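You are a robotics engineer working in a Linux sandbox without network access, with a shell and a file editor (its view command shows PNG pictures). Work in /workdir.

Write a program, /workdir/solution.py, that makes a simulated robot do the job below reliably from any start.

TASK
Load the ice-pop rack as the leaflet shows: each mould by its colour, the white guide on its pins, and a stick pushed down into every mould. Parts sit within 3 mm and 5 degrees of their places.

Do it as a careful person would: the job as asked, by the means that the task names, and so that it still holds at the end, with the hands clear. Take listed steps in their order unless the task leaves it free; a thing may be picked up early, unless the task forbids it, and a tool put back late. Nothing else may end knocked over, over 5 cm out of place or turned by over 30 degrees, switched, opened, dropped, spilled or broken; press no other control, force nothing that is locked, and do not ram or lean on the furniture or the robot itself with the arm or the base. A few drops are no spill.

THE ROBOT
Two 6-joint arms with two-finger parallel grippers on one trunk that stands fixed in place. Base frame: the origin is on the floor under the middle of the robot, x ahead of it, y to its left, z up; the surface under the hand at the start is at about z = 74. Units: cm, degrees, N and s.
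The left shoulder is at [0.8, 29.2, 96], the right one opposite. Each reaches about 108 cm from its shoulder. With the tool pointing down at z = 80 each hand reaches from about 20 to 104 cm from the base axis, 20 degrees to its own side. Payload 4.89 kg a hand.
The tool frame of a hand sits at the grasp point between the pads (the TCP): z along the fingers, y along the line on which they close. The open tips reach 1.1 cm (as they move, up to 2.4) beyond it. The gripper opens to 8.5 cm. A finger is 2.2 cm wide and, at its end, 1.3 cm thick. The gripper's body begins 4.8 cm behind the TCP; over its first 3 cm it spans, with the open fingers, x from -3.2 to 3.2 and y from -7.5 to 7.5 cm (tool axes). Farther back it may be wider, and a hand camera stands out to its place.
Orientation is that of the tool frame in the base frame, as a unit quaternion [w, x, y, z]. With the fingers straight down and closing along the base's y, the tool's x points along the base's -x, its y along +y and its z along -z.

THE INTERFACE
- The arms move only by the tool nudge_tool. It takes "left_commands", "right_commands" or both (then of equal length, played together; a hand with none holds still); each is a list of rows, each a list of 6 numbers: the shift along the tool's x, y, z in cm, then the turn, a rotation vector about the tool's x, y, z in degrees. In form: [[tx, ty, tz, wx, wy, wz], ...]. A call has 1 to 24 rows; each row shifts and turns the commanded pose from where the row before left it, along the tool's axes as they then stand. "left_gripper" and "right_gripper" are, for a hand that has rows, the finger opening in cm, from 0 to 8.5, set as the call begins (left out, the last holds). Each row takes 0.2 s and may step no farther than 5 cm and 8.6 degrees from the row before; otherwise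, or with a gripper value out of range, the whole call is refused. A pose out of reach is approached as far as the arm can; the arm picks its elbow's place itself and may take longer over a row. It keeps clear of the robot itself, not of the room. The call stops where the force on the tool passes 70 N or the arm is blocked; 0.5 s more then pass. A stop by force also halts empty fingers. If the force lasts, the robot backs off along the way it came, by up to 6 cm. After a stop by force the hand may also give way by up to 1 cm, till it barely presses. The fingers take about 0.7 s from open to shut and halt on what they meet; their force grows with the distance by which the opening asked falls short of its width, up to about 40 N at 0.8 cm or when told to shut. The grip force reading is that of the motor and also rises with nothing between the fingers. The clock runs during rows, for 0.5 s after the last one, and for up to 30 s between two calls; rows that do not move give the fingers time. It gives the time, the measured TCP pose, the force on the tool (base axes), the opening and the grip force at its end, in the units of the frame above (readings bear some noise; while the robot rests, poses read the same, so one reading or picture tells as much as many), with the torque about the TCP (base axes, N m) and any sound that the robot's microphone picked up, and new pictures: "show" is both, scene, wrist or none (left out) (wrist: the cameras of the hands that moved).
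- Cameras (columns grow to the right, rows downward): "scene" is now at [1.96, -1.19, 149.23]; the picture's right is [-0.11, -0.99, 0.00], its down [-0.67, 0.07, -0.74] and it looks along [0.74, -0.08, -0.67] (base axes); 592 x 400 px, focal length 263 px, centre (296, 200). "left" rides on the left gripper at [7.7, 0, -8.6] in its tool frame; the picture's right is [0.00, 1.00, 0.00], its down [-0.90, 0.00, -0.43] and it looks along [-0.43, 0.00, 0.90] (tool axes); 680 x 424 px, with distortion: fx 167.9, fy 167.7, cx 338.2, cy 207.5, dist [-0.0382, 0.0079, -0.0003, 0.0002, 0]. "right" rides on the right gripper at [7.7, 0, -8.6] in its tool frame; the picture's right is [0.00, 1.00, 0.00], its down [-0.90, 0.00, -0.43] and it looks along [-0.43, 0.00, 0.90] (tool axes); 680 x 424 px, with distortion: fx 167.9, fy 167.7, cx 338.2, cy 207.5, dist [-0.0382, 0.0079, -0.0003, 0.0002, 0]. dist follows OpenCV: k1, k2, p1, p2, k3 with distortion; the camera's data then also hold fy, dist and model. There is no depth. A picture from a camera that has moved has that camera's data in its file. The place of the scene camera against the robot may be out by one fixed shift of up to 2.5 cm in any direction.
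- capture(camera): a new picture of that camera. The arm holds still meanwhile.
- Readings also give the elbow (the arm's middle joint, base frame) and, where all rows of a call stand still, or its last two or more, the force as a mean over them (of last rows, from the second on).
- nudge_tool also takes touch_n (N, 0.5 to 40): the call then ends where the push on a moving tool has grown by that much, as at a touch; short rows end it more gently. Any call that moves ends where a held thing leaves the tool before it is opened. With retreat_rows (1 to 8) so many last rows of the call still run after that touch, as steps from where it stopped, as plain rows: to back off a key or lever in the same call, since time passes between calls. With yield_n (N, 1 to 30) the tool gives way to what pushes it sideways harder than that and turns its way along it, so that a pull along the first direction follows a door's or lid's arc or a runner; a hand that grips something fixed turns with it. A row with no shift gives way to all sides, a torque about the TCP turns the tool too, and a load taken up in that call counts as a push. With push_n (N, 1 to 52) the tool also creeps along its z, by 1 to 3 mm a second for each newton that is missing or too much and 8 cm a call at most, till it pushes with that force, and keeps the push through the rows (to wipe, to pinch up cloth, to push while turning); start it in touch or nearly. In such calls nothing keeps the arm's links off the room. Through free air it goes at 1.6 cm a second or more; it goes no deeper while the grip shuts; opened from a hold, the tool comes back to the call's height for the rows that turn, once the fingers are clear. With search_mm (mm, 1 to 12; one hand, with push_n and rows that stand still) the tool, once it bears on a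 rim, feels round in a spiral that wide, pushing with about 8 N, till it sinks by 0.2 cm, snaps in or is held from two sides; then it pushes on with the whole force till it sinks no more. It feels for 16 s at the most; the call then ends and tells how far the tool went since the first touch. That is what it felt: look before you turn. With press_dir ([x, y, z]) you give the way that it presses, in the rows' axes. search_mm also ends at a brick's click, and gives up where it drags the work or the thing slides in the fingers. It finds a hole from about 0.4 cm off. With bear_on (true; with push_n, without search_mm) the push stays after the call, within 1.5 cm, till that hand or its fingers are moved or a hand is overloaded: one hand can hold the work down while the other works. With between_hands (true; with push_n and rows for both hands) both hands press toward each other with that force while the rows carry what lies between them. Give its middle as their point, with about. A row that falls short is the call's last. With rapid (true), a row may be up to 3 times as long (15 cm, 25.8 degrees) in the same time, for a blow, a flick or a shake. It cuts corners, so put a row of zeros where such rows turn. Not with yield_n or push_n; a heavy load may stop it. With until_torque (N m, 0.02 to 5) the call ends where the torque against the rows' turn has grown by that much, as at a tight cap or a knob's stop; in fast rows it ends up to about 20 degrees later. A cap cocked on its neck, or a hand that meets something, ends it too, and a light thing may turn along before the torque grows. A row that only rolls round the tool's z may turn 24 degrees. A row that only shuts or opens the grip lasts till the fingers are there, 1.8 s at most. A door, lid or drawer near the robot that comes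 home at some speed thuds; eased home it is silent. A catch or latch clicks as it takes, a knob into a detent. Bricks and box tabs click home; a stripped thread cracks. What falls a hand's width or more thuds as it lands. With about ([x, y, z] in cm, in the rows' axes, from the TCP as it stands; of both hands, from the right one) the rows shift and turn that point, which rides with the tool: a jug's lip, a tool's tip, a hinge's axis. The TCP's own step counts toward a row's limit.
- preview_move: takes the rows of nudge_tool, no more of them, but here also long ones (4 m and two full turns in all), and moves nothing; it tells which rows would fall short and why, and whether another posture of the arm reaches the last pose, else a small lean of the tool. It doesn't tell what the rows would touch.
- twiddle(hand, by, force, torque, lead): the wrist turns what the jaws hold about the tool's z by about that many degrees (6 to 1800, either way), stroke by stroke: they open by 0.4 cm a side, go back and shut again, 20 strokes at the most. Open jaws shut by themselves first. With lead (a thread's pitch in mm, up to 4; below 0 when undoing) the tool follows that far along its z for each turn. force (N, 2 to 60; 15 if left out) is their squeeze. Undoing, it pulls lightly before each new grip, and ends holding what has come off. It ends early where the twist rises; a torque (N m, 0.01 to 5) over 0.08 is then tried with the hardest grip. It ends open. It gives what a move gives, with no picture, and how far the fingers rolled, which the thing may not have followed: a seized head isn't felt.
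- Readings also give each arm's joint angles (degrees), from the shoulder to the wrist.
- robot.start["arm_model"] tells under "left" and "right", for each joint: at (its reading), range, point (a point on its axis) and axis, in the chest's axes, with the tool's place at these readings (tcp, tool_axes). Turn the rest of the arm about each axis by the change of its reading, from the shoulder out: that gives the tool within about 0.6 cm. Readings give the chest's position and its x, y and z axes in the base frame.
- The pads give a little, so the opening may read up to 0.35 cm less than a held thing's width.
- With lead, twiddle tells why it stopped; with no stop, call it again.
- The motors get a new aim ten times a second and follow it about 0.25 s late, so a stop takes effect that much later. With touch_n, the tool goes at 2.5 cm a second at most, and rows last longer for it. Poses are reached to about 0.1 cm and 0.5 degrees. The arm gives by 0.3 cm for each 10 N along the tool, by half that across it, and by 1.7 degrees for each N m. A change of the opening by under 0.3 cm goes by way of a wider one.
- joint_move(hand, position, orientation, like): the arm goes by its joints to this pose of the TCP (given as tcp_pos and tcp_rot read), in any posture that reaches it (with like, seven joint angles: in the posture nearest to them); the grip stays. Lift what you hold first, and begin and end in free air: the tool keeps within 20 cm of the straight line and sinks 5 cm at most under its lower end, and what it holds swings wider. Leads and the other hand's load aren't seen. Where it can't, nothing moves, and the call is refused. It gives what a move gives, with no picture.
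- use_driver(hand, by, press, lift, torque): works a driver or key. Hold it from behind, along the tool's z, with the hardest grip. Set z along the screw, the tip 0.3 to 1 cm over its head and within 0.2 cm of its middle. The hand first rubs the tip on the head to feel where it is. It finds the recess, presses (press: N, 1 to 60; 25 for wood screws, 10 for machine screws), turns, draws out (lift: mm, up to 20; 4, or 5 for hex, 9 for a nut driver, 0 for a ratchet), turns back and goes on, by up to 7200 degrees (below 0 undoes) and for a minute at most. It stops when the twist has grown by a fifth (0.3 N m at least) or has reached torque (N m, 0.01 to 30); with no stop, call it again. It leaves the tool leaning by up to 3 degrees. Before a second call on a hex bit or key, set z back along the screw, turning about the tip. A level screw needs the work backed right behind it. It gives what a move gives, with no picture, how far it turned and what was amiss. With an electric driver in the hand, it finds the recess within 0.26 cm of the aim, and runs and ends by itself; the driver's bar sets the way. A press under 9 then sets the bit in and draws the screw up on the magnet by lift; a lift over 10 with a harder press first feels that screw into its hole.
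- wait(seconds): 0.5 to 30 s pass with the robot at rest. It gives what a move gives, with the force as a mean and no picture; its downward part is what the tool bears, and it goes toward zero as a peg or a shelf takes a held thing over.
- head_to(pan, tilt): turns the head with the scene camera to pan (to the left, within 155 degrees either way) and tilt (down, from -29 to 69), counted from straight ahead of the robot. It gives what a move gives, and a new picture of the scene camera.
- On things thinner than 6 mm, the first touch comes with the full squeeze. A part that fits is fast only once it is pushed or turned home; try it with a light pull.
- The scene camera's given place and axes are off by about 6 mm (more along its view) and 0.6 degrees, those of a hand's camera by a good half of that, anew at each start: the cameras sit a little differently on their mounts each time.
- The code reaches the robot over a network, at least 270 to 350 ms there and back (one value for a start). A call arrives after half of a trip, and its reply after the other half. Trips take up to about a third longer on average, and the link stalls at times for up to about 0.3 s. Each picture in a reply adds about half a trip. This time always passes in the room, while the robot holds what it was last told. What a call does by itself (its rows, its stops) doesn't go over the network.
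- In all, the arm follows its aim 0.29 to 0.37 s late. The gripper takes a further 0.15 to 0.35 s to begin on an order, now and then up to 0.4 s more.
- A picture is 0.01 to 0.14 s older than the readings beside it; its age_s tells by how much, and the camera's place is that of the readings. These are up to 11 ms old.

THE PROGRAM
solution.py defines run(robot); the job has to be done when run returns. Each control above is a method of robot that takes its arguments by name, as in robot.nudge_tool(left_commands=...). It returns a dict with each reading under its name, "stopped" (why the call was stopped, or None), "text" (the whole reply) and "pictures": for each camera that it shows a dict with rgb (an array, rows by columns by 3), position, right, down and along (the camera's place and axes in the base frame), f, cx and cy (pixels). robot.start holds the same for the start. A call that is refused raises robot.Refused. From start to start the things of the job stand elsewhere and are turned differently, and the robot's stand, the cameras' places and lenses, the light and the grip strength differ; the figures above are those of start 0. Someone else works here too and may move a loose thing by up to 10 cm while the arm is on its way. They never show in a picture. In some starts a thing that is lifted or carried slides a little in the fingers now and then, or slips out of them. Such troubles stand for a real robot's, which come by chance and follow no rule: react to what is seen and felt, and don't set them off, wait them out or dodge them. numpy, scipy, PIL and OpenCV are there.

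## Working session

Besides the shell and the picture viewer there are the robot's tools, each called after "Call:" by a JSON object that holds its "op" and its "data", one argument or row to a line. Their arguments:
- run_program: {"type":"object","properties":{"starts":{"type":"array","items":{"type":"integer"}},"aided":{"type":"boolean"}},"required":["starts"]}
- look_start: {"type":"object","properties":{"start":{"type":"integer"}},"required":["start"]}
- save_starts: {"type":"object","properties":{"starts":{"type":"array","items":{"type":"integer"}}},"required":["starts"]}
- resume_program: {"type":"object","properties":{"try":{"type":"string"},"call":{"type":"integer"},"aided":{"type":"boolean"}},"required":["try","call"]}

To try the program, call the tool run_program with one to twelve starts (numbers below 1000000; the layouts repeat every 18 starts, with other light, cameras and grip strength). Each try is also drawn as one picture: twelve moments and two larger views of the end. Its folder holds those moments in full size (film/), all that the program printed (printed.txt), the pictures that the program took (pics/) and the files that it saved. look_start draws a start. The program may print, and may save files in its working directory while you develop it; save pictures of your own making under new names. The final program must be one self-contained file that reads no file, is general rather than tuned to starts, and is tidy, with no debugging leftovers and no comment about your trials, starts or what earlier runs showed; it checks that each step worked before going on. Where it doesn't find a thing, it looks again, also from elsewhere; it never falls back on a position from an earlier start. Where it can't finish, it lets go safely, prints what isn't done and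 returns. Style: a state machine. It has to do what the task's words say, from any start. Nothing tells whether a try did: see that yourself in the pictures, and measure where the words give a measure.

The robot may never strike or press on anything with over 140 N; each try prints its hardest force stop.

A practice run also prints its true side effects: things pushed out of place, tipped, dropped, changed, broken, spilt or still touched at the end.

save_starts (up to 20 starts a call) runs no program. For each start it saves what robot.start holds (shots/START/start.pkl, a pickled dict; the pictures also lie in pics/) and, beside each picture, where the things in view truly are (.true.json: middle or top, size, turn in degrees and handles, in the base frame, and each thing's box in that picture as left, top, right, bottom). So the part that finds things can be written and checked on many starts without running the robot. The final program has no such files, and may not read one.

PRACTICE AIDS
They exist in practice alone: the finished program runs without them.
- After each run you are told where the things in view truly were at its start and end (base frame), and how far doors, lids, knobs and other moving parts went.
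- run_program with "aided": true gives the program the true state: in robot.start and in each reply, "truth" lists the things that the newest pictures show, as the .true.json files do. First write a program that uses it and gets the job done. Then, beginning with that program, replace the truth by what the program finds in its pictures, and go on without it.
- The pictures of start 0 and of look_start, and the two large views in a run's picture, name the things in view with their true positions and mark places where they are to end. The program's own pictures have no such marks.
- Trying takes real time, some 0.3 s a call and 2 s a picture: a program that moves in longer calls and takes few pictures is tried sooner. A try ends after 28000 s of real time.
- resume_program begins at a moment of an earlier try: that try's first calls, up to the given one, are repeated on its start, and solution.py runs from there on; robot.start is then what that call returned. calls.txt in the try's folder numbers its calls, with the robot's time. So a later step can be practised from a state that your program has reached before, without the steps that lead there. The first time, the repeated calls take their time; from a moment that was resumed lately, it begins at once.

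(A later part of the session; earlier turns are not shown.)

```bash
cd /workdir && cat src/36_world.py src/40_plan.py
```

```text
# ----------------------------------------------------------------------------- the world

WORK_MIDDLE, WORK_RADIUS = (82.0, -10.0), (34.0, 56.0)
SURE = 0.6                # the share of a thing's edges that has to be found
LEAST_SOUGHT = 16         # a view with fewer edge points of a thing tells nothing of it


def mean_hue(views, points, boxes):
    """The hue at some points; washed-out pictures count for little."""
    total = np.zeros(3)
    for view in views:
        colours = view.colours(view.project(points))
        chroma = colours - colours.min(1, keepdims=True)
        weight = view.sees(points, boxes) * view.sharpness(points) * np.where(colours.max(1) < 250, 1, 0.05)
        total += (weight * hsv(colours)[1] ** 2) @ chroma
    return float(hsv(255 * unit(total)[None])[0][0])


class World:
    """Where the things are, kept up to date from pictures."""

    def __init__(self):
        self.rack, self.guide, self.holder, self.tray = (Thing(k) for k in ("rack", "guide", "holder", "tray"))
        self.moulds = []
        self.sticks = [Thing("stick", upright(x, y, HOLDER_FLOOR, 90), self.holder)
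                       for x, y in itertools.product(HOLDER_COLUMNS, HOLDER_ROWS)]
        self.table = None
        self.columns, self.hues = {}, {}

    def things(self, without=()):
        return [thing for thing in [self.rack, self.guide, self.holder, self.tray] + self.moulds + self.sticks
                if thing.root.local is not None and thing not in without]

    def boxes(self, without=(), extra=()):
        return Boxes([box for thing in self.things(without) for box in thing.boxes()] + list(extra))

    def fit_of(self, thing, pose, slack, extra=(), rise=0.0):
        """A fit of a thing that stands on the table or in the tray."""
        edges = EDGES["guide"].at(self.guide.local) if thing is self.guide.carrier else EDGES[thing.kind]
        riders = [other for other in [self.guide] + self.moulds + self.sticks if other.carrier is thing]
        extra = list(extra) + [box for rider in riders for box in rider.boxes(pose @ rider.local)]
        return Fit(edges, pose, (slack, slack, rise, 0, 0, 10 * slack), self.boxes([thing] + riders, extra))

    def confirm(self, thing, pose, views, extra=()):
        """The pose refined and the share of its edges that the views show, each view by itself."""
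        fits = [self.fit_of(thing, pose, 2.0, extra, rise=0.4) for _ in views]
        for fit, view in zip(fits, views):
            adjust([fit], [view], 2.0 if thing.kind in BLOCKS else 0.8)
        fits = [fit for fit in fits if fit.sought >= LEAST_SOUGHT]
        if not fits:
            return pose, 0.0
        best = max(fits, key=lambda fit: fit.support ** 2 * fit.sought)
        found = best.pose.raised(pose.p[2] - best.pose.p[2])
        return found, np.average([fit.support for fit in fits], weights=[fit.sought ** 2 for fit in fits])

    def find(self, thing, views, middle=WORK_MIDDLE, radius=WORK_RADIUS, extra=()):
        """Look for a thing round a point; True where it was found."""
        others = [other.pose.p for other in self.things([thing]) if other.kind == thing.kind]
        foot = TABLE_Z + (TRAY_FLOOR / 2 if thing.kind == "mould" else 0)
        for _, pose in candidates(thing.kind, views, middle, radius, foot, 4 + len(others)):
            if all(np.linalg.norm(pose.p - p) > 2 for p in others):
                pose, support = self.confirm(thing, pose, views, extra)
                if support > SURE and self._has_flavour(thing, pose, views):
                    thing.put(min(both_ways(pose), key=lambda way: abs(wrap(way.yaw - (thing.pose or pose).yaw))))
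                    return True
        return False

    def _has_flavour(self, thing, pose, views):
        if not thing.flavour:
            return True
        hue = self._hue_of(thing, pose, views)
        return min(self.hues, key=lambda flavour: abs(self.hues[flavour] - hue)) == thing.flavour

    def _hue_of(self, mould, pose, views):
        return mean_hue(views, pose(oval((3.6, 1.5), TOP["mould"], ANY, 16).points), self.boxes([mould]))

    def find_missing(self, views):
        """Look all over for what hasn't been found yet; True where nothing is missing."""
        for thing in (self.rack, self.guide, self.holder):
            if thing.pose is None:
                self.find(thing, views)
        if len(self.moulds) < len(PLACES):
            for _, pose in candidates("mould", views, WORK_MIDDLE, WORK_RADIUS, TABLE_Z + TRAY_FLOOR / 2, 14):
                if len(self.moulds) < len(PLACES) and all(np.linalg.norm(pose.p - m.pose.p) > 2 for m in self.moulds):
                    pose, support = self.confirm(Thing("mould"), pose, views)
                    self.moulds += [Thing("mould", pose)] if support > SURE else []
        if self.tray.pose is None:
            self.find(self.tray, views)
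        return len(self.moulds) == len(PLACES) and all(t.pose is not None for t in (self.rack, self.guide, self.holder))

    def calibrate(self, views, cameras):
        """Fit the cameras' mounts and all things together; forget what that doesn't bear out."""
        things = [thing for thing in self.things() if thing.carrier is None]
        for reach in (1.0, 0.7):
            fits = [self.fit_of(t, t.pose, 1.0, rise=0.3 * (t.kind == "mould")) for t in things]
            adjust(fits, views, reach, cameras)
            for thing, fit in zip(things, fits):
                thing.put(fit.pose)
        for thing, fit in zip(things, fits):
            thing.put(fit.pose if fit.support > 0.45 else None)
        self.moulds = [mould for mould in self.moulds if mould.pose is not None]

    def read_colours(self, views):
        """Tell the moulds' and the labels' flavours by the order of their hues."""
        hues = {mould: self._hue_of(mould, mould.pose, views) for mould in self.moulds}
        for rank, mould in enumerate(sorted(hues, key=hues.get)):
            mould.flavour = FLAVOURS_BY_HUE[rank // len(ROWS)]
        self.hues = {f: np.mean([hues[m] for m in hues if m.flavour == f]) for f in FLAVOURS_BY_HUE}
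        labels = {x: self.rack.pose(oblong((3.6, 1.1), TOP["rack"], ANY, (6, 2), [(x, -LABEL_Y), (x, LABEL_Y)]).points)
                  for x in COLUMNS}
        boxes = self.boxes([self.rack])
        self.columns = dict(zip(FLAVOURS_BY_HUE, sorted(COLUMNS, key=lambda x: mean_hue(views, labels[x], boxes))))

    def track(self, thing, view, extra=()):
        """Refit a thing, or what carries it; None where the view can't tell, else whether it is there."""
        thing = thing.root
        fit = self.fit_of(thing, thing.pose, 0.5, extra)
        adjust([fit], [view], 0.6)
        if fit.sought < LEAST_SOUGHT:
            return None
        if fit.support > SURE:
            thing.put(fit.pose)
        return fit.support > SURE

    def track_held(self, thing, view, pad_axis, grip):
        """Refit a thing between the pads, where it may slide and swing but hardly turn otherwise."""
        if thing.kind == "stick":
            return None
        across = np.abs(pad_axis) > 0.5
        spread = np.r_[np.where(across, 0.1, 0.5), np.where(across, 4.0, 0.7)]
        along = np.cross(across, UP)

        def fitted(slide, drop, swing):
            start = thing.pose.varied(np.r_[slide * along - drop * UP, swing * across], grip * UP)
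            fit = Fit(HELD_EDGES[thing.kind], start, spread, pivot=grip * UP)
            adjust([fit], [view], 0.3, rounds=3)
            return fit

        fit = fitted(0, 0, 0)
        if fit.support < 0.75:
            slips = itertools.product(np.linspace(-0.8, 0.8, 5), np.linspace(-0.4, 1.2, 5), np.linspace(-8, 8, 5))
            other = max((fitted(*slip) for slip in slips), key=lambda fit: fit.support * fit.sought ** 0.3)
            fit = other if other.support > fit.support + 0.08 else fit
        if fit.support > 0.5:
            thing.put(fit.pose, thing.carrier)
        return fit.support > 0.5

    def stands(self, thing, view):
        """Whether a thing that was just put down is upright in its place; None where the view can't tell."""
        if thing.kind == "stick":
            return None
        fit = Fit(EDGES[thing.kind], thing.pose, (0.5, 0.5, 0.5, 2, 2, 3), self.boxes([thing]))
        adjust([fit], [view], 0.6)
        if fit.sought < LEAST_SOUGHT:
            return None
        return fit.support > SURE and np.abs(fit.change[:3]).max() < 0.6

    # ---- the job

    def seats(self, thing):
        """The free places for a thing in the rack, the farthest first."""
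        if thing is self.guide:
            return [self.rack.pose.raised(GUIDE_SEAT)]
        height, kin = (MOULD_SEAT, self.moulds) if thing.kind == "mould" else (STICK_SEAT, self.sticks)
        seats = [self.rack.pose @ upright(x, y, height, 90) for x, y in PLACES
                 if thing.kind == "stick" or x == self.columns[thing.flavour]]
        taken = [other.pose.p for other in kin if other.carrier is self.rack]
        free = [seat for seat in seats if all(np.linalg.norm(seat.p - p) > 2 for p in taken)]
        away = self.rack.pose.R[:, 1] * np.sign(self.rack.pose.R[0, 1])
        return sorted(free, key=lambda seat: (-round((seat.p - self.rack.pose.p) @ away), seat.p[1]))

    def steps_left(self):
        """The leaflet's steps, each with the things that aren't in the rack yet."""
        steps = [[m for m in self.moulds if m.flavour in step] for step in LEAFLET_STEPS] + [[self.guide], self.sticks]
        steps = [[thing for thing in step if thing.carrier is not self.rack] for step in steps]
        return [step for step in steps if step]

# ------------------------------------------------------------------------------ planning

LOOK_HEIGHT = 19.0        # the least of an empty hand that looks round
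STRANGER_HEIGHT = 19.0    # assumed for whatever stands on the table and is not of this job
RELAY_COST = 4.0          # of setting a thing down on the way, to take it anew


@dataclass
class Handling:
    """How a kind of thing is held and put in; heights are of its foot above the table."""
    grip: float           # the point between the pads, above the thing's foot
    back: float           # the tool's origin behind that point
    play: float           # the open fingers' room
    sideways: float       # the cost of closing along the longer side
    look: float           # the hand's height over its grip for the last look
    carry: float
    entry: float          # where it meets the rack, the pins or the guide if it is off
    touch: float          # N
    weight: float         # N


HANDLING = {
    "mould": Handling(grip=9.1, back=0.5, play=1.3, sideways=4, look=6.0, carry=13.4, entry=6.0, touch=4.0, weight=1.0),
    "guide": Handling(grip=2.4, back=1.1, play=2.0, sideways=-3, look=7.0, carry=13.4, entry=PIN_TOP, touch=5.0, weight=2.0),
    "stick": Handling(grip=10.4, back=1.6, play=1.3, sideways=5, look=5.5, carry=16.8, entry=10.6, touch=3.0, weight=0.0),
}


@dataclass
class Grasp:
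    """A hold on a thing: tool is the tool's pose in the thing's frame, once the fingers have
    turned the thing by twist."""
    hand: str
    tool: Pose
    width: float
    opening: float
    cost: float
    twist: float = 0.0

    def on(self, pose):
        return pose @ upright(0, 0, 0, self.twist) @ self.tool


@dataclass
class Transfer:
    """A thing's way to its seat or, where final is False, to a spot on the table."""
    thing: Thing
    grasp: Grasp
    goal: Pose
    cost: float
    final: bool = True


def grasps_of(kind):
    """Every way to hold a thing with the pads flat on two of its sides."""
    size, how = HANDLE if kind == "guide" else SIZE[kind], HANDLING[kind]
    twists = (0, -7, 7) if kind == "guide" else (0,)
    for hand, yaw, tilt, twist in itertools.product(HANDS, (0, 90, 180, 270), range(-55, 56, 5), twists):
        lengthwise = yaw % 180 != 0
        width, axes = size[0] if lengthwise else size[1], tool_axes(yaw, tilt)
        cost = (tilt / 20) ** 2 + 0.03 * abs(tilt) + 0.04 * max(0, -tilt) + abs(twist) / 4
        cost += lengthwise * how.sideways - min(how.sideways, 0)
        yield Grasp(hand, Pose(how.grip * UP - how.back * axes[:, 2], axes), width, width + how.play, cost, twist)


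class Space:
    """The room as the arms have to know it."""

    def __init__(self, arms, table, boxes):
        self.arms, self.table, self.boxes = arms, table, boxes

    def gaps(self, balls):
        """The least distances of the balls from known things, the wall and strange things."""
        centres, radii = balls[:, :3], balls[:, 3]
        heights = centres[:, 2] - radii - TABLE_Z
        low = heights < STRANGER_HEIGHT + 3
        known = wall = strange = np.inf
        if low.any():
            known = min((self.boxes.distance(centres[low]) - radii[low]).min(), heights.min())
        if self.table:
            wall = (centres[:, 1] - radii).min() - self.table.wall
        if self.table and low.any():
            beside = self.table.from_strangers(centres[low]) - radii[low]
            strange = np.maximum(beside, heights[low] - STRANGER_HEIGHT).min()
        return known, wall, strange

    def check(self, hand, pose, opening, least=0.1):
        """The cost of a hand's pose and its joint angles; the cost is infinite where it can't be."""
        solution = self.arms[hand].solve(pose)
        if solution is None:
            return np.inf, None
        angles, links = solution
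        balls = hand_balls(opening)
        known, wall, strange = self.gaps(np.c_[pose(balls[:, :3]), balls[:, 3]])
        arm_known, arm_wall, arm_strange = self.gaps(links)
        known, wall, strange = min(known, arm_known - 0.3), min(wall, arm_wall), min(strange, arm_strange)
        if known < least or wall < 0.5:
            return np.inf, angles
        cost = 3 * max(0, 0.7 - known) + 2 * max(0, 2.0 - wall) + 2 * max(0, 1.5 - strange)
        return cost + max(0, 26 - angles[2]) / 5 + max(0, abs(angles[5]) - 150) / 20, angles

    def visit_cost(self, grasp, tool, rise):
        """The cost of coming straight down by rise to the tool's pose."""
        if self.arms[grasp.hand].solve(tool.raised(rise)) is None:
            return np.inf
        cost, low = self.check(grasp.hand, tool, grasp.opening)
        if not np.isfinite(cost):
            return cost
        cost = max(cost, self.check(grasp.hand, tool, grasp.width)[0])
        extra, high = self.check(grasp.hand, tool.raised(rise), grasp.opening)
        return np.inf if abs(high[5] - low[5]) > 90 else cost + extra / 2

    def picks(self, kind, pose, limit=np.inf):
        """The grasps that can take a thing from its pose, with their costs, the cheapest first."""
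        rise = TABLE_Z + HANDLING[kind].carry - pose.p[2]
        picks = [(g.cost + self.visit_cost(g, g.on(pose), rise), g) for g in grasps_of(kind) if g.cost < limit]
        return sorted((pick for pick in picks if pick[0] < limit), key=lambda pick: pick[0])

    def best_transfer(self, thing, picks, goals, limit=np.inf):
        """The cheapest of the picks that can also set the thing down at a goal, best the first."""
        best = None
        for (cost, grasp), (rank, goal) in itertools.product(picks, enumerate(goals)):
            rise = TABLE_Z + HANDLING[thing.kind].carry - goal.p[2]
            for way in both_ways(goal) if cost + 1.5 * rank < limit else ():
                total = cost + 1.5 * rank + abs(wrap((way @ grasp.tool).yaw)) / 180
                total += self.visit_cost(grasp, way @ grasp.tool, rise)
                if total < limit:
                    best, limit = Transfer(thing, grasp, way, total), total
        return best

    def free_spots(self, kind, near, count):
        """Places on the bare table with room for a thing, well apart, the nearest first."""
        points = Grid((50, -60), (106, 40), 2.0).points(TABLE_Z).reshape(-1, 3)
        spots, yaw = [], 0 if kind == "mould" else 90
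        outline = oblong(SIZE[kind], 1, ANY, (9, 5), span=1).at(upright(0, 0, 0, yaw)).points
        for point in points[np.argsort(np.linalg.norm(points - near, axis=1))]:
            rim = np.vstack([outline + point, point + UP])
            if (len(spots) < count and all(np.linalg.norm(point - spot.p) > 5 for spot in spots)
                    and self.table.from_edges(rim).min() > 2.5 and self.table.from_strangers(rim).min() > 3
                    and self.boxes.distance(rim).min() > 2.0):
                spots.append(upright(*point, yaw))
        return spots

    def best_relay(self, thing, picks, later, goals, limit):
        """The first leg of the cheapest way over a spot on the table; later is the space of the second."""
        best = None
        for spot in self.free_spots(thing.kind, np.array([75, -10, TABLE_Z]), 24):
            first = self.best_transfer(thing, picks, [spot], limit - RELAY_COST)
            left = limit - RELAY_COST - first.cost if first else 0
            second = later.best_transfer(thing, later.picks(thing.kind, spot, left), goals, left)
            if second:
                limit = first.cost + second.cost + RELAY_COST
                best = replace(first, cost=limit, final=False)
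        return best

    def vantage(self, target, hands=HANDS, yaw=0, distance=22):
        """The hand and pose from which a hand camera sees the target best, or None."""
        best, lowest = None, np.inf
        for hand, swing, tilt, slant, extra in itertools.product(
                hands, (0, -20, 20, -40, 40), (0, 15, 30, 45), (5, -10, 22), (0, 6, 14)):
            cost = abs(swing) / 15 + tilt / 15 + abs(slant - 5) / 15 + extra / 4
            axes = tool_axes(yaw + swing, tilt)
            pose = Pose(target - axes @ (CAMERA_AT + (distance + extra) * turn([0, -slant, 0])[:, 2]), axes)
            if cost < lowest and pose.p[2] > TABLE_Z + LOOK_HEIGHT:
                cost += self.check(hand, pose, FULL_OPENING, least=1.5)[0]
                if cost < lowest:
                    best, lowest = (hand, pose), cost
        return best

    def route(self, hand, start, end, balls):
        """Poses that lead the hand, with its balls, from start to end through free air, or None."""
        base = self.arms[hand].base
        routes = [[start, end]]
        for inward, lift in ((0, 4), (8, 0), (0, 8), (8, 5), (18, 3), (28, 8)):
            shift = [lift * UP + inward * unit((base - p.p) * [1, 1, 0]) for p in (start, end)]
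            away = np.array([0, inward / 2 if hand == "right" else 0, 0])
            routes.append([start, start.shifted(shift[0] + away), end.shifted(shift[1] + away), end])
        best, lowest = None, np.inf
        for rank, corners in enumerate(routes):
            for rounds in (0, -1, 1):
                poses = []
                for k, (a, b) in enumerate(zip(corners, corners[1:])):
                    poses += glide(a, b, rounds=rounds if k == len(corners) // 2 - 1 else 0)
                cost = rank + self._route_cost(hand, [start] + poses, balls)
                if cost < lowest:
                    best, lowest = poses, cost
                if np.isfinite(cost):
                    break
            if lowest <= rank + 1:
                break
        return best

    def _route_cost(self, hand, poses, balls):
        poses = poses[:1] + [p for a, b in zip(poses, poses[1:]) for p in (between(a, b, 0.5), b)]
        solutions = [self.arms[hand].solve(p, least_bend=9) for p in poses]
        if any(s is None for s in solutions[1:]):
            return np.inf
        if np.abs(np.diff([s[0][5] for s in solutions if s is not None])).max(initial=0) > 90:
            return np.inf
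        gaps = np.array([self.gaps(np.vstack([np.c_[p(balls[:, :3]), balls[:, 3]], s[1]]))
                         for p, s in zip(poses, solutions) if s is not None])
        allowed = np.minimum(np.minimum(gaps[0], gaps[-1]) - 0.2, (0.9, 1.5, 1.5))
        short = np.maximum(allowed - gaps.min(0), 0)
        return np.inf if short[:2].any() else 3 * short[2]


def between(start, end, share, rounds=0):
    """A pose on the way. The turn is split into one about the vertical and the rest, so that
    an upright load stays upright."""
    swing = wrap(end.yaw - start.yaw) + 360 * rounds
    rest = rotvec_of((turn_z(swing) @ start.R).T @ end.R)
    return Pose(start.p + share * (end.p - start.p), turn_z(share * swing) @ start.R @ turn(share * rest))


def glide(start, end, step=4.6, rounds=0):
    """Poses, one for each row, from start to end with a soft start and stop."""
    angle = 100 * np.linalg.norm(rotvec_of(start.R.T @ between(start, end, 0.01, rounds).R))
    work = max(np.linalg.norm(end.p - start.p) / step, angle / 7.4)
    weights = np.ones(math.ceil(work + 1) if work > 0.5 else 1)
    weights[[0, -1]] = 0.5
    return [between(start, end, share, rounds) for share in np.cumsum(weights) / weights.sum()]


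class Planner:
    """Chooses what to move next, and how."""

    def __init__(self, world, arms):
        self.world, self.arms = world, arms

    def space(self, without=(), extra=()):
        return Space(self.arms, self.world.table, self.world.boxes(without, extra))

    def next_transfer(self, things):
        """The best way on for one of the things, or None."""
        best = None
        for thing in things:
            space, limit = self.space([thing]), best.cost if best else np.inf
            best = space.best_transfer(thing, space.picks(thing.kind, thing.pose, limit),
                                       self.world.seats(thing), limit) or best
            if best and best.cost < 1:
                break
        for thing in things:
            if thing.kind != "stick" and (best is None or best.cost > RELAY_COST + 2):
                space = self.space([thing])
                best = space.best_relay(thing, space.picks(thing.kind, thing.pose), space,
                                        self.world.seats(thing), best.cost if best else np.inf) or best
        return best

    def early_transfer(self):
        """Where the loaded rack would bar the arm from the guide, a move of it to a better spot."""
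        world, guide = self.world, self.world.guide
        loaded = [block(world.rack.pose @ upright(x, y, MOULD_SEAT, 90), SIZE["mould"]) for x, y in PLACES]
        later, now = self.space([guide] + world.moulds, loaded), self.space([guide])
        if later.picks("guide", guide.pose):
            return None
        return now.best_relay(guide, now.picks("guide", guide.pose), later, world.seats(guide), np.inf)
```

```bash
cd /workdir && cat src/50_rig.py src/52_body.py src/60_job.py dev/trace.py build.sh
```

```text
# ----------------------------------------------------------------------------- the robot

ROWS_PER_CALL = 24


class Rig:
    """The robot, moved through poses of its tools in the base frame."""

    def __init__(self, robot):
        self.robot, self.reading = robot, robot.start
        self.aim = {hand: self.pose(hand) for hand in HANDS}

    def pose(self, hand):
        w, x, y, z = self.reading[f"{hand}_tcp_rot"]
        return Pose(self.reading[f"{hand}_tcp_pos"], Rotation.from_quat([x, y, z, w]).as_matrix())

    def opening(self, hand):
        return self.reading[f"{hand}_opening"]

    def force(self, hand):
        return np.array(self.reading.get(f"{hand}_mean force") or self.reading[f"{hand}_contact_force"])

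    def follow(self, hand, poses, rest=0, opening=None, touch=None, look=False):
        """Play a row for each pose and then rest; True where the hand got to the last pose."""
        start = self.aim[hand]
        aims = [start] + poses + (poses[-1:] or [start]) * rest
        steps = [a.inverse() @ b for a, b in zip(aims, aims[1:])]
        rows = [[round(float(v), 5) for v in (*s.p, *rotvec_of(s.R))] for s in steps]
        options = {f"{hand}_gripper": opening, "touch_n": touch}
        options = {name: float(value) for name, value in options.items() if value is not None}
        while rows:
            batch, rows = rows[:ROWS_PER_CALL], rows[ROWS_PER_CALL:]
            show = "wrist" if look and not rows else "none"
            self.reading = self.robot.nudge_tool(**{f"{hand}_commands": batch}, show=show, **options)
            options.pop(f"{hand}_gripper", None)
            if self.reading["stopped"]:
                break
        return self._track_aim(hand, start, aims[-1], 0.7 * look)

    def _track_aim(self, hand, start, end, trust):
        """Keep the aim equal to the robot's commanded pose, which no reading gives."""
        now, stopped = self.pose(hand), self.reading["stopped"]
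        slip = rotvec_of(end.R.T @ now.R)
        if stopped and "row's line" in stopped:
            way = unit(end.p - start.p)
            self.aim[hand] = start.shifted(way * ((now.p - start.p) @ way))
        elif stopped or np.linalg.norm(now.p - end.p) > 2.0 or np.linalg.norm(slip) > 5.0:
            self.aim[hand] = now
        else:
            self.aim[hand] = Pose(end.p + trust * (now.p - end.p), end.R @ turn(trust * slip))
            return True
        return False

    def move(self, hand, pose, step=4.6, **options):
        return self.follow(hand, glide(self.aim[hand], pose, step), **options)

    def sink(self, hand, depths, touch):
        """Go straight down, to one of the depths with each row; True where nothing was touched."""
        return self.follow(hand, [self.aim[hand].raised(-depth) for depth in depths], rest=1, touch=touch)

    def set_fingers(self, hand, opening):
        self.follow(hand, [], rest=4, opening=opening)

    def picture(self, hand):
        """The picture that the last move brought, else a new one."""
        if hand not in (self.reading.get("pictures") or {}):
            self.follow(hand, [], rest=2, look=True)
        return self.reading["pictures"][hand]


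PARKING = {"left": Pose((40, 45, 108), tool_axes(0, 0)), "right": Pose((36, -30, 108), tool_axes(0, 0))}


class Body:
    """The robot in its world: it travels along planned routes and takes views."""

    def __init__(self, robot, world):
        self.rig, self.world = Rig(robot), world
        self.planner = Planner(world, {hand: Arm(hand, robot.start) for hand in HANDS})
        self.cameras = {hand: Camera(robot.start["pictures"][hand]) for hand in HANDS}
        self.grippers = {hand: Thing("gripper", self.rig.pose(hand)) for hand in HANDS}

    def load(self, hand):
        return [thing for thing in self.world.things() if thing.carrier is self.grippers[hand]]

    def view(self, hand):
        picture = self.rig.picture(hand)
        self.grippers[hand].put(self.rig.pose(hand))
        return View(picture, self.cameras[hand], self.rig.pose(hand), self.rig.opening(hand))

    def _route(self, hand, start, end, opening):
        load = self.load(hand)
        balls = [hand_balls(opening)] + [box.balls() for thing in load for box in thing.boxes(thing.local)]
        return self.planner.space(load).route(hand, start, end, np.vstack(balls))

    def _go(self, hand, pose, opening=None, look=False):
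        start, width = self.rig.aim[hand], self.rig.opening(hand) if opening is None else opening
        route = self._route(hand, start, pose, width)
        if route is None:
            legs = [self._route(hand, start, PARKING[hand], width), self._route(hand, PARKING[hand], pose, width)]
            route = None if None in legs else legs[0] + legs[1]
        return route is not None and self.rig.follow(hand, route, rest=2 * look, opening=opening, look=look)

    def park(self, hand):
        return np.linalg.norm(self.rig.pose(hand).p - PARKING[hand].p) < 2 or self._go(hand, PARKING[hand])

    def travel(self, hand, pose, opening=None, look=False):
        """Take the hand to a pose, once the other one is out of the way; True where it got there."""
        return self.park(HANDS[hand == "left"]) and self._go(hand, pose, opening, look)

    def views_from(self, stations):
        """A view from each hand and pose that can be reached."""
        return [self.view(hand) for hand, pose in filter(None, stations)
                if self.travel(hand, pose, FULL_OPENING, look=True)]

    def views_of(self, target, hands=HANDS, yaws=(0,), distance=23):
        space = self.planner.space()
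        return self.views_from([space.vantage(target, hands, yaw, distance) for yaw in yaws])


# ------------------------------------------------------------------------------- the job

OVERVIEWS = [(hand, Pose((x, y, 104), tool_axes(0, 0))) for hand, y in (("left", 20), ("right", -20)) for x in (64, 86)]
SIDE_VIEWS = [(hand, Pose((x, y, 100), tool_axes(0, tilt)))
              for hand, y in (("right", -32), ("right", 0), ("left", 6), ("left", 34)) for x, tilt in ((72, 0), (90, 20))]
ROUND_ABOUT = (70, 0, -70)
TRIAL_OFFSETS = [(0, 0), (0, 0), (0.3, 0), (-0.3, 0), (0, 0.25), (0, -0.25), (0.6, 0), (-0.6, 0), (0, 0.5), (0, -0.5)]
MOST_SETBACKS = 30
GIVE = 0.015              # cm that the arm gives for each N across the tool


class State(Enum):
    SURVEY = "survey"
    CHOOSE = "choose"
    APPROACH = "approach"
    GRASP = "grasp"
    CARRY = "carry"
    INSERT = "insert"
    RELEASE = "release"
    SEARCH = "search"
    INSPECT = "inspect"
    LEAVE = "leave"
    DONE = "done"


class Job:
    """The state machine: each state is a method that returns the next state."""

    def __init__(self, robot):
        self.world = World()
        self.body = Body(robot, self.world)
        self.rig, self.planner = self.body.rig, self.body.planner
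        self.transfer = self.origin = None
        self.missing = []
        self.setbacks = 0

    def run(self):
        state = State.SURVEY
        while state is not State.DONE:
            state = getattr(self, state.value)()

    def setback(self, trouble, state):
        print(trouble)
        self.setbacks += 1
        return state if self.setbacks < MOST_SETBACKS else State.LEAVE

    # ---- shorthands for the transfer in hand

    @property
    def thing(self):
        return self.transfer.thing

    @property
    def hand(self):
        return self.transfer.grasp.hand

    @property
    def how(self):
        return HANDLING[self.thing.kind]

    def holding(self):
        width = self.transfer.grasp.width
        return abs(self.rig.opening(self.hand) - width) < min(0.45, width / 2)

    def rise_to(self, height, **options):
        """Straight up, gently at first, till the tool is at that height."""
        start = self.rig.aim[self.hand]
        poses = [start.raised(by) for by in (0.2, 0.6, 1.4) if start.p[2] + by < height] or [start]
        poses += glide(poses[-1], poses[-1].raised(max(0, height - poses[-1].p[2])), step=3.0)
        return self.rig.follow(self.hand, poses, **options)

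    def carry_height(self):
        return TABLE_Z + self.how.carry + self.transfer.grasp.tool.p[2]

    def tool_for(self, height):
        """The tool's pose that has the held thing upright over its goal, its foot at that height."""
        goal = self.transfer.goal
        if self.transfer.final:
            goal = self.world.rack.pose @ goal
        return goal.raised(TABLE_Z + height - goal.p[2]) @ self.thing.local.inverse()

    def foot_height(self):
        return (self.rig.pose(self.hand) @ self.thing.local).p[2] - TABLE_Z

    # ---- the states

    def survey(self):
        """Find all parts, the cameras' mounts, the colours and the free parts of the table."""
        world, body = self.world, self.body
        views = body.views_from(OVERVIEWS)
        if not world.find_missing(views):
            views += body.views_from(SIDE_VIEWS)
            world.find_missing(views)
        world.table = Table(views, world.things())
        if world.rack.pose is not None:
            views += body.views_of(world.rack.pose(TOP["rack"] * UP), ["right"], ROUND_ABOUT)
        if world.guide.pose is not None:
            views += body.views_of(world.guide.pose.p, ["right"], distance=28)
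        if world.moulds:
            middle = np.mean([mould.pose(TOP["mould"] * UP) for mould in world.moulds], 0)
            views += body.views_of(middle, ["left"], ROUND_ABOUT, distance=21)
        world.calibrate(views, list(body.cameras.values()))
        if not world.find_missing(views):
            self.setbacks += MOST_SETBACKS // 4
            return self.setback("Not all parts were found.", State.SURVEY)
        world.read_colours(views)
        world.table = Table(views, world.things())
        return State.CHOOSE

    def choose(self):
        """Plan the next transfer, in the leaflet's order."""
        steps = self.world.steps_left()
        if not steps:
            return State.INSPECT
        if self.missing:
            return State.SEARCH
        early = self.planner.early_transfer() if steps[0][0].kind == "mould" else None
        self.transfer = early or self.planner.next_transfer(steps[0])
        if self.transfer is None:
            print(f"No way was found to move a {steps[0][0].name}.")
            return State.LEAVE
        if self.transfer.final:
            self.transfer.goal = self.world.rack.pose.inverse() @ self.transfer.goal
        return State.APPROACH

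    def approach(self):
        """Bring the open hand over the thing and down, looking each time whether it is still there."""
        thing, grasp = self.thing, self.transfer.grasp
        planned = grasp.on(thing.pose)
        if not self.body.travel(self.hand, planned.raised(self.carry_height() - planned.p[2]), grasp.opening, look=True):
            return self.setback(f"The hand didn't get to the {thing.name}.", State.CHOOSE)
        for height in (self.how.look, None):
            there = self.world.track(thing, self.body.view(self.hand))
            if there is False or np.linalg.norm(grasp.on(thing.pose).p - planned.p) > 1.0:
                self.rise_to(self.carry_height())
                self.missing += [thing.root] if there is False else []
                return self.setback(f"The {thing.name} isn't where it was.", State.CHOOSE)
            if height:
                self.rig.move(self.hand, grasp.on(thing.pose).raised(height), step=3.0, rest=2, look=True)
        return State.GRASP

    def grasp(self):
        """Close on the thing and lift it."""
        thing, grasp, hand = self.thing, self.transfer.grasp, self.hand
        tool, self.origin = grasp.on(thing.pose), (thing.local, thing.carrier)
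        self.rig.move(hand, tool.raised(self.how.look - 1.0))
        if self.rig.sink(hand, np.linspace(0, self.how.look - 1.0, 11)[1:], touch=4.0):
            self.rig.move(hand, tool, rest=2, look=True)
            miss = self.rig.pose(hand).inverse()(tool.p)
            self.rig.set_fingers(hand, 0.0)
            if self.holding():
                thing.local, thing.carrier = grasp.tool.inverse().shifted(miss * [1, 0, 1]), self.body.grippers[hand]
                if self.lift(tool.p[2] + 1.2) and self.lift(self.carry_height()):
                    return State.CARRY
                self.rig.move(hand, tool, step=1.0, touch=4.0)
                thing.local, thing.carrier = self.origin
            self.rig.set_fingers(hand, grasp.opening)
        self.rise_to(self.carry_height())
        return self.setback(f"The {thing.name} wasn't gripped.", State.CHOOSE)

    def lift(self, height):
        """Lift the thing; False where something else comes along with it."""
        self.rise_to(height, rest=5)
        return -self.rig.force(self.hand)[2] < self.how.weight + 1.2

    def lost(self):
        self.thing.put(self.rig.pose(self.hand) @ self.thing.local)
        self.rise_to(self.carry_height())
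        self.missing.append(self.thing)
        return self.setback(f"The {self.thing.name} left the fingers.", State.SEARCH)

    def carry(self):
        """Bring the thing over its goal."""
        arrived = self.holding() and self.body.travel(self.hand, self.tool_for(self.how.carry), look=True)
        if not arrived:
            self.rig.follow(self.hand, [], rest=4)
        if not self.holding():
            return self.lost()
        return State.INSERT if arrived else self.setback(f"The {self.thing.name} didn't get to its goal.", State.CARRY)

    def take_sight(self):
        """Measure the thing in the fingers and the rack below it."""
        view = self.body.view(self.hand)
        self.world.track_held(self.thing, view, self.transfer.grasp.tool.R[:, 1], self.how.grip)
        return self.world.track(self.world.rack, view) is not False or not self.transfer.final

    def lower(self, entry, seat):
        """Down till the thing bears on something, slowly where it enters and where it arrives."""
        heights = np.r_[np.arange(entry + 0.65, entry - 1.2, -0.15), np.arange(entry - 1.2, seat + 0.8, -0.5)]
        heights = np.r_[heights[heights > seat + 0.8], np.arange(seat + 0.8, seat - 0.5, -0.15)]
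        unloaded = self.rig.force(self.hand)
        for _ in range(6):
            depths = self.foot_height() - heights
            self.rig.sink(self.hand, depths[depths > 0.05], self.how.touch)
            if not self.holding() or self.press(unloaded) or self.foot_height() < seat - 0.9:
                return

    def press(self, unloaded):
        """A few small steps down that give way to sideways pushes; True where the thing bears."""
        push = np.zeros(3)
        for _ in range(4):
            self.rig.move(self.hand, self.rig.aim[self.hand].shifted(GIVE * push * [1, 1, 0] - 0.15 * UP), rest=3)
            push = self.rig.force(self.hand) - unloaded
            if push[2] > min(max(self.how.touch, 1.5 * math.hypot(*push[:2])), 3 * self.how.touch):
                return True
        return False

    def insert(self):
        """Lower the thing till it stands at its goal; where it meets something sooner, try anew."""
        hand, how, final = self.hand, self.how, self.transfer.final
        seat = self.transfer.goal.p[2] - (0 if final else TABLE_Z)
        entry = how.entry if final else seat
        self.take_sight()
        self.rig.move(hand, self.tool_for(how.carry))
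        for offset in TRIAL_OFFSETS:
            self.rig.move(hand, self.tool_for(entry + 1.2), step=2.0, rest=2, look=True)
            if not self.holding():
                return self.lost()
            self.take_sight()
            tool = self.tool_for(entry + 0.8)
            self.rig.move(hand, tool.shifted((tool @ self.thing.local).R @ (*offset, 0)), rest=2)
            self.lower(entry, seat)
            if not self.holding():
                return self.lost()
            if self.foot_height() < seat + 0.5:
                return State.RELEASE
            print(f"The {self.thing.name} stopped {self.foot_height() - seat:.1f} cm above its place.")
            self.rise_to(self.rig.aim[hand].p[2] + entry + 1.2 - self.foot_height())
        self.rise_to(self.carry_height())
        return State.LEAVE

    def release(self):
        """Let go, draw back and see whether the thing stands where it should."""
        thing, transfer = self.thing, self.transfer
        self.rig.set_fingers(self.hand, transfer.grasp.opening)
        thing.local, thing.carrier = transfer.goal, self.world.rack if transfer.final else None
        self.rise_to(self.carry_height(), rest=2, look=True)
        if self.world.stands(thing, self.body.view(self.hand)) is False:
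            print(f"The {thing.name} doesn't stand where it was put.")
        return State.CHOOSE

    def search(self):
        """Look for a thing that has been moved or lost."""
        thing = self.missing[-1]
        middle, views = thing.pose.p * [1, 1, 0] + (TABLE_Z + 5) * UP, []
        for yaw in (0, 60, -60):
            views += self.body.views_of(middle, yaws=[yaw], distance=30)
            if views and thing.kind != "stick" and self.world.find(thing, views, middle, (14, 14)):
                self.missing.pop()
                return State.CHOOSE
        print(f"The {thing.name} wasn't found again.")
        return State.LEAVE

    def inspect(self):
        self.body.views_of(self.world.rack.pose(GUIDE_SEAT * UP), yaws=(40, -40))
        return State.LEAVE

    def leave(self):
        for hand in HANDS:
            self.body.park(hand)
        left = [thing.name for step in self.world.steps_left() for thing in step]
        print("Not in the rack: " + ", ".join(left) if left else "The rack is loaded.")
        return State.DONE


def run(robot):
    Job(robot).run()


# ======================================================================== development only
import pickle, traceback, time as _time
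_T = open("trace.txt", "w"); _LOG = []
np.set_printoptions(precision=2, suppress=True, linewidth=200)
class _Proxy:
    def __init__(s, robot): s._r = robot; s.start = robot.start; s.Refused = robot.Refused; s.n = 0; s.t = 0; s.keep("start", {}, robot.start)
    def keep(s, name, kw, r):
        d = {k: v for k, v in r.items() if k != "pictures"}
        d["pictures"] = {h: {k: v for k, v in p.items() if k != "rgb"} for h, p in (r.get("pictures") or {}).items()}
        d["call"] = (name, kw); _LOG.append(d); s.t = r["time"]; s.last = r
    def __getattr__(s, name):
        f = getattr(s._r, name)
        def g(**kw):
            r = f(**kw); s.n += 1; s.keep(name, kw, r)
            heard = [l for l in r["text"].splitlines() if "heard" in l]
            if (r["stopped"] and "row's line" not in r["stopped"]) or heard:
                h = "left" if "left_commands" in kw else "right"
                _note("  STOP", str(r["stopped"])[:60], heard, np.array(r[h + "_tcp_pos"]), "F", np.array(r[h + "_contact_force"]), r[h + "_opening"])
            return r
        return g
def _note(*a):
    print(f"[{_P.n} {_P.t:.0f}]", *a, file=_T, flush=True)
def _truth(thing):
    T = [t for t in _P.last.get("truth") or [] if t["name"].endswith({"holder": "xx", "tray": "xx"}.get(thing.kind, thing.kind))]
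    if not T or thing.pose is None: return ""
    c = thing.pose(UP * {"rack": 5.9, "mould": 4.75, "guide": 1.7, "stick": 5.7}[thing.kind])
    t = min(T, key=lambda t: np.linalg.norm(np.array(t["centre"]) - c))
    return f"err {c - t['centre']} lean {thing.pose.lean:.1f}/{t['tilt']} dyaw {wrap(thing.pose.yaw - t['yaw'], 90):.1f}"
_adjust = adjust; _last = []
def adjust(fits, *a, **k):
    _adjust(fits, *a, **k); _last.extend(fits)
def _wrap(cls, name):
    f = getattr(cls, name)
    def g(self, thing, *a, **k):
        _last.clear(); r = f(self, thing, *a, **k)
        _note("  " + name, thing.name, r, *(f"{x.support:.2f}/{x.sought} d{x.change}" for x in _last[:1] + sorted(_last[1:], key=lambda x: -x.support)[:1]), _truth(thing), *([f"local {thing.local.p}"] if name == "track_held" else []))
        return r
    setattr(cls, name, g)
for _n in ("track", "track_held", "stands", "find"): _wrap(World, _n)
def _state(name):
    f = getattr(Job, name)
    def g(self):
        t0 = _time.process_time(); r = f(self); t = self.transfer; extra = ""
        if name == "choose" and r is State.APPROACH:
            g_ = t.grasp; extra = f"{t.thing.name} at {t.thing.pose.p} {g_.hand} w{g_.width} tilt {np.degrees(np.arcsin(-g_.tool.R[2,0])):.0f} yaw {g_.on(t.thing.pose).yaw:.0f} cost {t.cost:.1f} final {t.final} goal {t.goal.p}"
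        if name == "survey": extra = str({h: c.error for h, c in self.body.cameras.items()})
        _note(name.upper(), "->", r.name, f"cpu {_time.process_time() - t0:.1f}", extra)
        _LOG[-1]["world"] = [(x.kind, x.flavour, x.pose.p, x.pose.R, x.carrier and x.carrier.kind) for x in self.world.things()]
        _LOG[-1]["errors"] = {h: c.error.copy() for h, c in self.body.cameras.items()}
        return r
    setattr(Job, name, g)
for _s in State:
    if _s is not State.DONE: _state(_s.value)
_press = Job.press
def _p(self, unloaded):
    n = _P.n; h0 = self.foot_height(); r = _press(self, unloaded)
    _note(f"  press {r} {h0:.2f}->{self.foot_height():.2f}", *(np.round(np.array(x.get(self.hand + "_mean force", [0, 0, 0])) - unloaded, 1) for x in _LOG[n + 1:])); return r
Job.press = _p
_print = print
def print(*a, **k):
    _print(*a, **k)
    if "file" not in k: _note("  PRINT", *a)
_run = run
def run(robot):
    global _P
    _P = _Proxy(robot)
    try: _run(_P)
    except Exception: _print(traceback.format_exc()[-900:]); _note(traceback.format_exc())
    pickle.dump(_LOG, open("log.pkl", "wb"))
#!/bin/bash
# build.sh [dev files...]: solution.py = src/*.py (+ dev files)
cd /workdir; cat src/*.py "$@" > solution.py; python3 -c "import ast;ast.parse(open('solution.py').read())" && wc -l solution.py
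```

```bash
cd /workdir && cat rl.py tplan.py t21.py lay.py
```

```text
exec(open('/workdir/load.py').read())
class Run:
        s.path=path if '/' in path else 'runs/'+path; s.L=pickle.load(open(s.path+'/log.pkl','rb')); s.cams={}
        F=[f for f in sorted(glob.glob(s.path+'/pics/*.png'),key=lambda f:int(f.split('/')[-1].split('_')[0])) if 'scene' not in f and '/000_' not in f]; s.files=dict(zip(s.pics(),F))
        s.err=next((r['errors'] for r in reversed(s.L) if 'errors' in r),None)
    def view(s,i,h=None):
        r=s.L[i]; h=h or [k for k in r['pictures'] if k!='scene'][0]; p=dict(r['pictures'][h])
        p['rgb']=np.array(Image.open(s.files[i]).convert('RGB'))
        if h not in s.cams:
            s.cams[h]=Camera(p)
            if s.err: s.cams[h].error=s.err[h].copy()
        v=View(p,s.cams[h],tool_of(r,h),r[h+'_opening']); v.hand=h; v.i=i; v.truth=r.get('truth'); v.opening=r[h+'_opening']; return v
    def pics(s): return [i for i,r in enumerate(s.L) if i and any(k!='scene' for k in r['pictures'])]
    def world(s,i):
        for r in s.L[i::-1]:
            if 'world' in r: return [(k,f,Pose(p,R),c) for k,f,p,R,c in r['world']]
def crop(v,box,z=4,pts=()):
    x0,y0,x1,y1=box; im=cv2.resize(v.rgb[y0:y1,x0:x1],None,fx=z,fy=z,interpolation=cv2.INTER_CUBIC)
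    for px,col in pts:
        for p in px: cv2.circle(im,tuple(np.int32(((p-[x0,y0]+.5)*z-.5)*16)),int(16*1.3),col,-1,cv2.LINE_AA,4)
    return im
def grips(R,kind):
    """(held pose by world+measured tool, pad axis, picture indices before first stop/open)"""
    out=[]
    for i,r in enumerate(R.L):
        kw=r['call'][1]
        for h in HANDS:
            if kw.get(h+'_gripper')==0.0:
                t=tool_of(r,h); k,f,p,c=min([w for w in R.world(i-1) if w[0] in HANDLING],key=lambda w:np.linalg.norm(w[2](HANDLING[w[0]].grip*UP)-t.p))
                if k!=kind: continue
                held=t.inverse()@p; g=min([g for g in grasps_of(kind) if g.twist==0],key=lambda g:np.linalg.norm(rotvec_of(g.tool.R@held.R))); nom=g.tool.inverse()
                d=held(HANDLING[k].grip*UP)-nom(HANDLING[k].grip*UP); rv=rotvec_of(held.R@nom.R.T)
                gp=nom(HANDLING[k].grip*UP); Rr=turn([0,rv[1],0])@nom.R; held=Pose(gp+d*[1,0,1]-Rr@(HANDLING[k].grip*UP),Rr)
                js=[]
                for j in range(i+1,len(R.L)):
                    if R.L[j]['stopped'] or R.L[j]['call'][1].get(h+'_gripper'): break
                    if R.L[j]['pictures']: js.append(j)
                out.append((held,g,js,f))
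    return out
def mkworld(R,i):
    w=World(); W=R.world(i); sticks=[]
    for k,f,p,c in W:
        if k in('rack','guide','holder','tray') and c is None: getattr(w,k).put(p)
    it=iter(w.sticks)
    for k,f,p,c in W:
        car={None:None,'rack':w.rack,'holder':w.holder,'gripper':None}[c]
        if k=='mould': m=Thing('mould',flavour=f); m.put(p,car); w.moulds.append(m)
        if k=='stick': next(it).put(p,car)
        if k=='guide': w.guide.put(p,car)
    return w
def show_fit(v,fit,box,z=4,reach=.15):
    s=sight(v,fit.edges,fit.pose,reach,fit.boxes); P=fit.edges.at(fit.pose).points; f=(unit((fit.pose.inverse()(v.eye.p)-fit.edges.points)*[1,1,0])*fit.edges.outward).sum(1)
    k=v.sees(P,fit.boxes)&(f>=fit.edges.facing[:,0])&(f<=fit.edges.facing[:,1]); good=np.abs(s.linearise(fit.pose)[0])<.9
    return crop(v,box,z,[(v.project(P[k]),(255,0,0)),(s.pixels[good],(0,255,255))])
exec(open('load.py').read())
d=pickle.load(open('shots/16/start.pkl','rb')); arms={h:Arm(h,d) for h in HANDS}
def desc(t): 
    g=t.grasp; tl=t.goal@g.tool
    return f"{t.thing.name[0]}:{g.hand[0]}{'L' if g.width in(5.2,4.0,1.0) else 'F'}{np.degrees(np.arcsin(-g.tool.R[2,0])):.0f}/{tl.yaw:.0f}={t.cost:.1f}"+('' if t.final else f'>>{t.goal.p[:2]}')
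for s in map(int,sys.argv[1:]):
    av,cams=load_views(glob.glob(f'runs/00[67]_start{s}/log.pkl')[0]); vs=[v for v in av if v.tag!='start']
    w=World(); w.find_missing(vs[:4]); w.calibrate(vs,list(cams.values())); w.find_missing(vs); w.read_colours(vs); w.table=Table(vs,w.things())
    P=Planner(w,arms); t0=time.time(); out=[]; t=P.early_transfer(); at={'left':Pose((40,45,108),tool_axes(0,0)),'right':Pose((36,-30,108),tool_axes(0,0))}
    while w.steps_left():
        t=t or P.next_transfer(w.steps_left()[0])
        if t is None: out.append('NONE '+w.steps_left()[0][0].name); break
        g=t.grasp; c=TABLE_Z+HANDLING[t.thing.kind].carry; a=g.on(t.thing.pose).raised(c-t.thing.pose.p[2]); b=(t.goal@g.tool).raised(c-t.goal.p[2])
        r1=P.space().route(g.hand,at[g.hand],a,hand_balls(g.opening)); load=np.vstack([x.balls() for x in t.thing.boxes(g.tool.inverse())])
        r2=P.space([t.thing]).route(g.hand,a,b,np.vstack([hand_balls(g.width),load])); at[g.hand]=b
        out.append(desc(t)+f'[{len(r1) if r1 else None},{len(r2) if r2 else None}]'); t.thing.put(t.goal,w.rack if t.final else None); t=None
    print(s,' '.join(out),round(time.time()-t0,1))
exec(open('rl.py').read())
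HANDLING['mould'].grip=8.0
for run in ['008_start0','008_start1','008_start7']+['009_start%d'%k for k in (2,3,4,5,6,8)]:
    R=Run(run); H=[]; A={}
    for held,g,js,f in grips(R,'mould'):
        for j in js[:2]:
            v=R.view(j); fit=Fit(HELD_EDGES['mould'],v.tool@held,(.5,.1,.5,.7,4,.7),pivot=8*UP); adjust([fit],[v],.3,rounds=3); H.append([fit.support,np.linalg.norm((fit.pose.p-fit.start.p)[:2]),abs(fit.change[2]),abs(fit.change[4])])
        P=R.pics(); k=P.index(js[0])
        for n,j in enumerate(P[k-3:k]):
            v=R.view(j); w=mkworld(R,P[k-1]); m=min(w.moulds,key=lambda m:np.linalg.norm(m.pose(8*UP)-R.view(P[k-1]).tool.p))
            t=min([t for t in v.truth if 'mould' in t['name']],key=lambda t:np.linalg.norm(m.pose(4.75*UP)-t['centre']))
            for nm,E in (('far',EDGES['mould']),('near',RIM_CLOSE_UP)):
                fit=Fit(E,m.pose,(.5,.5,0,0,0,5),w.boxes([m])); adjust([fit],[v],.6); A.setdefault((n,nm),[]).append([fit.support,np.linalg.norm((fit.pose.p-t['centre'])[:2])])
    H=np.array(H); print(run,'held min sup %.2f'%H[:,0].min(),'max',H[:,1:].max(0),'|',' '.join(f'{k[0]}{k[1][0]} {np.min(x,0)[0]:.2f}/{np.max(x,0)[1]:.2f}' for k,x in A.items()))
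import json,pickle,time,sys
def layout(s):
    th={}
    for c in ['scene','left','right']:
        for t in json.load(open(f'shots/{s}/pics/000_{c}.true.json'))['things']: th[(t['name'],tuple(t['centre']))]=t
    T=list(th.values()); P=lambda t,o=0: upright(*t['centre'][:2],t['foot_top_z'][0],t['yaw']+o)
    rack=[Thing('rack',P(t)) for t in T if 'rack' in t['name']][0]; guide=[Thing('guide',P(t)) for t in T if 'guide' in t['name']][0]
    moulds=[Thing('mould',P(t,90),None,t['name'].split()[0]) for t in T if 'mould' in t['name']]
    st=[t for t in T if 'pop stick' in t['name']]; R=turn_z(st[0]['yaw']); loc=np.array([t['centre'] for t in st])@R
    hp=Pose(R@[loc[:,0].min()+5.4,(loc[:,1].min()+loc[:,1].max())/2,74],R); holder=Thing('holder',hp)
    sticks=[Thing('stick',hp@upright(u,v,.7,90)) for u in HOLDER_COLUMNS for v in HOLDER_ROWS]
    return rack,guide,holder,moulds,sticks
```

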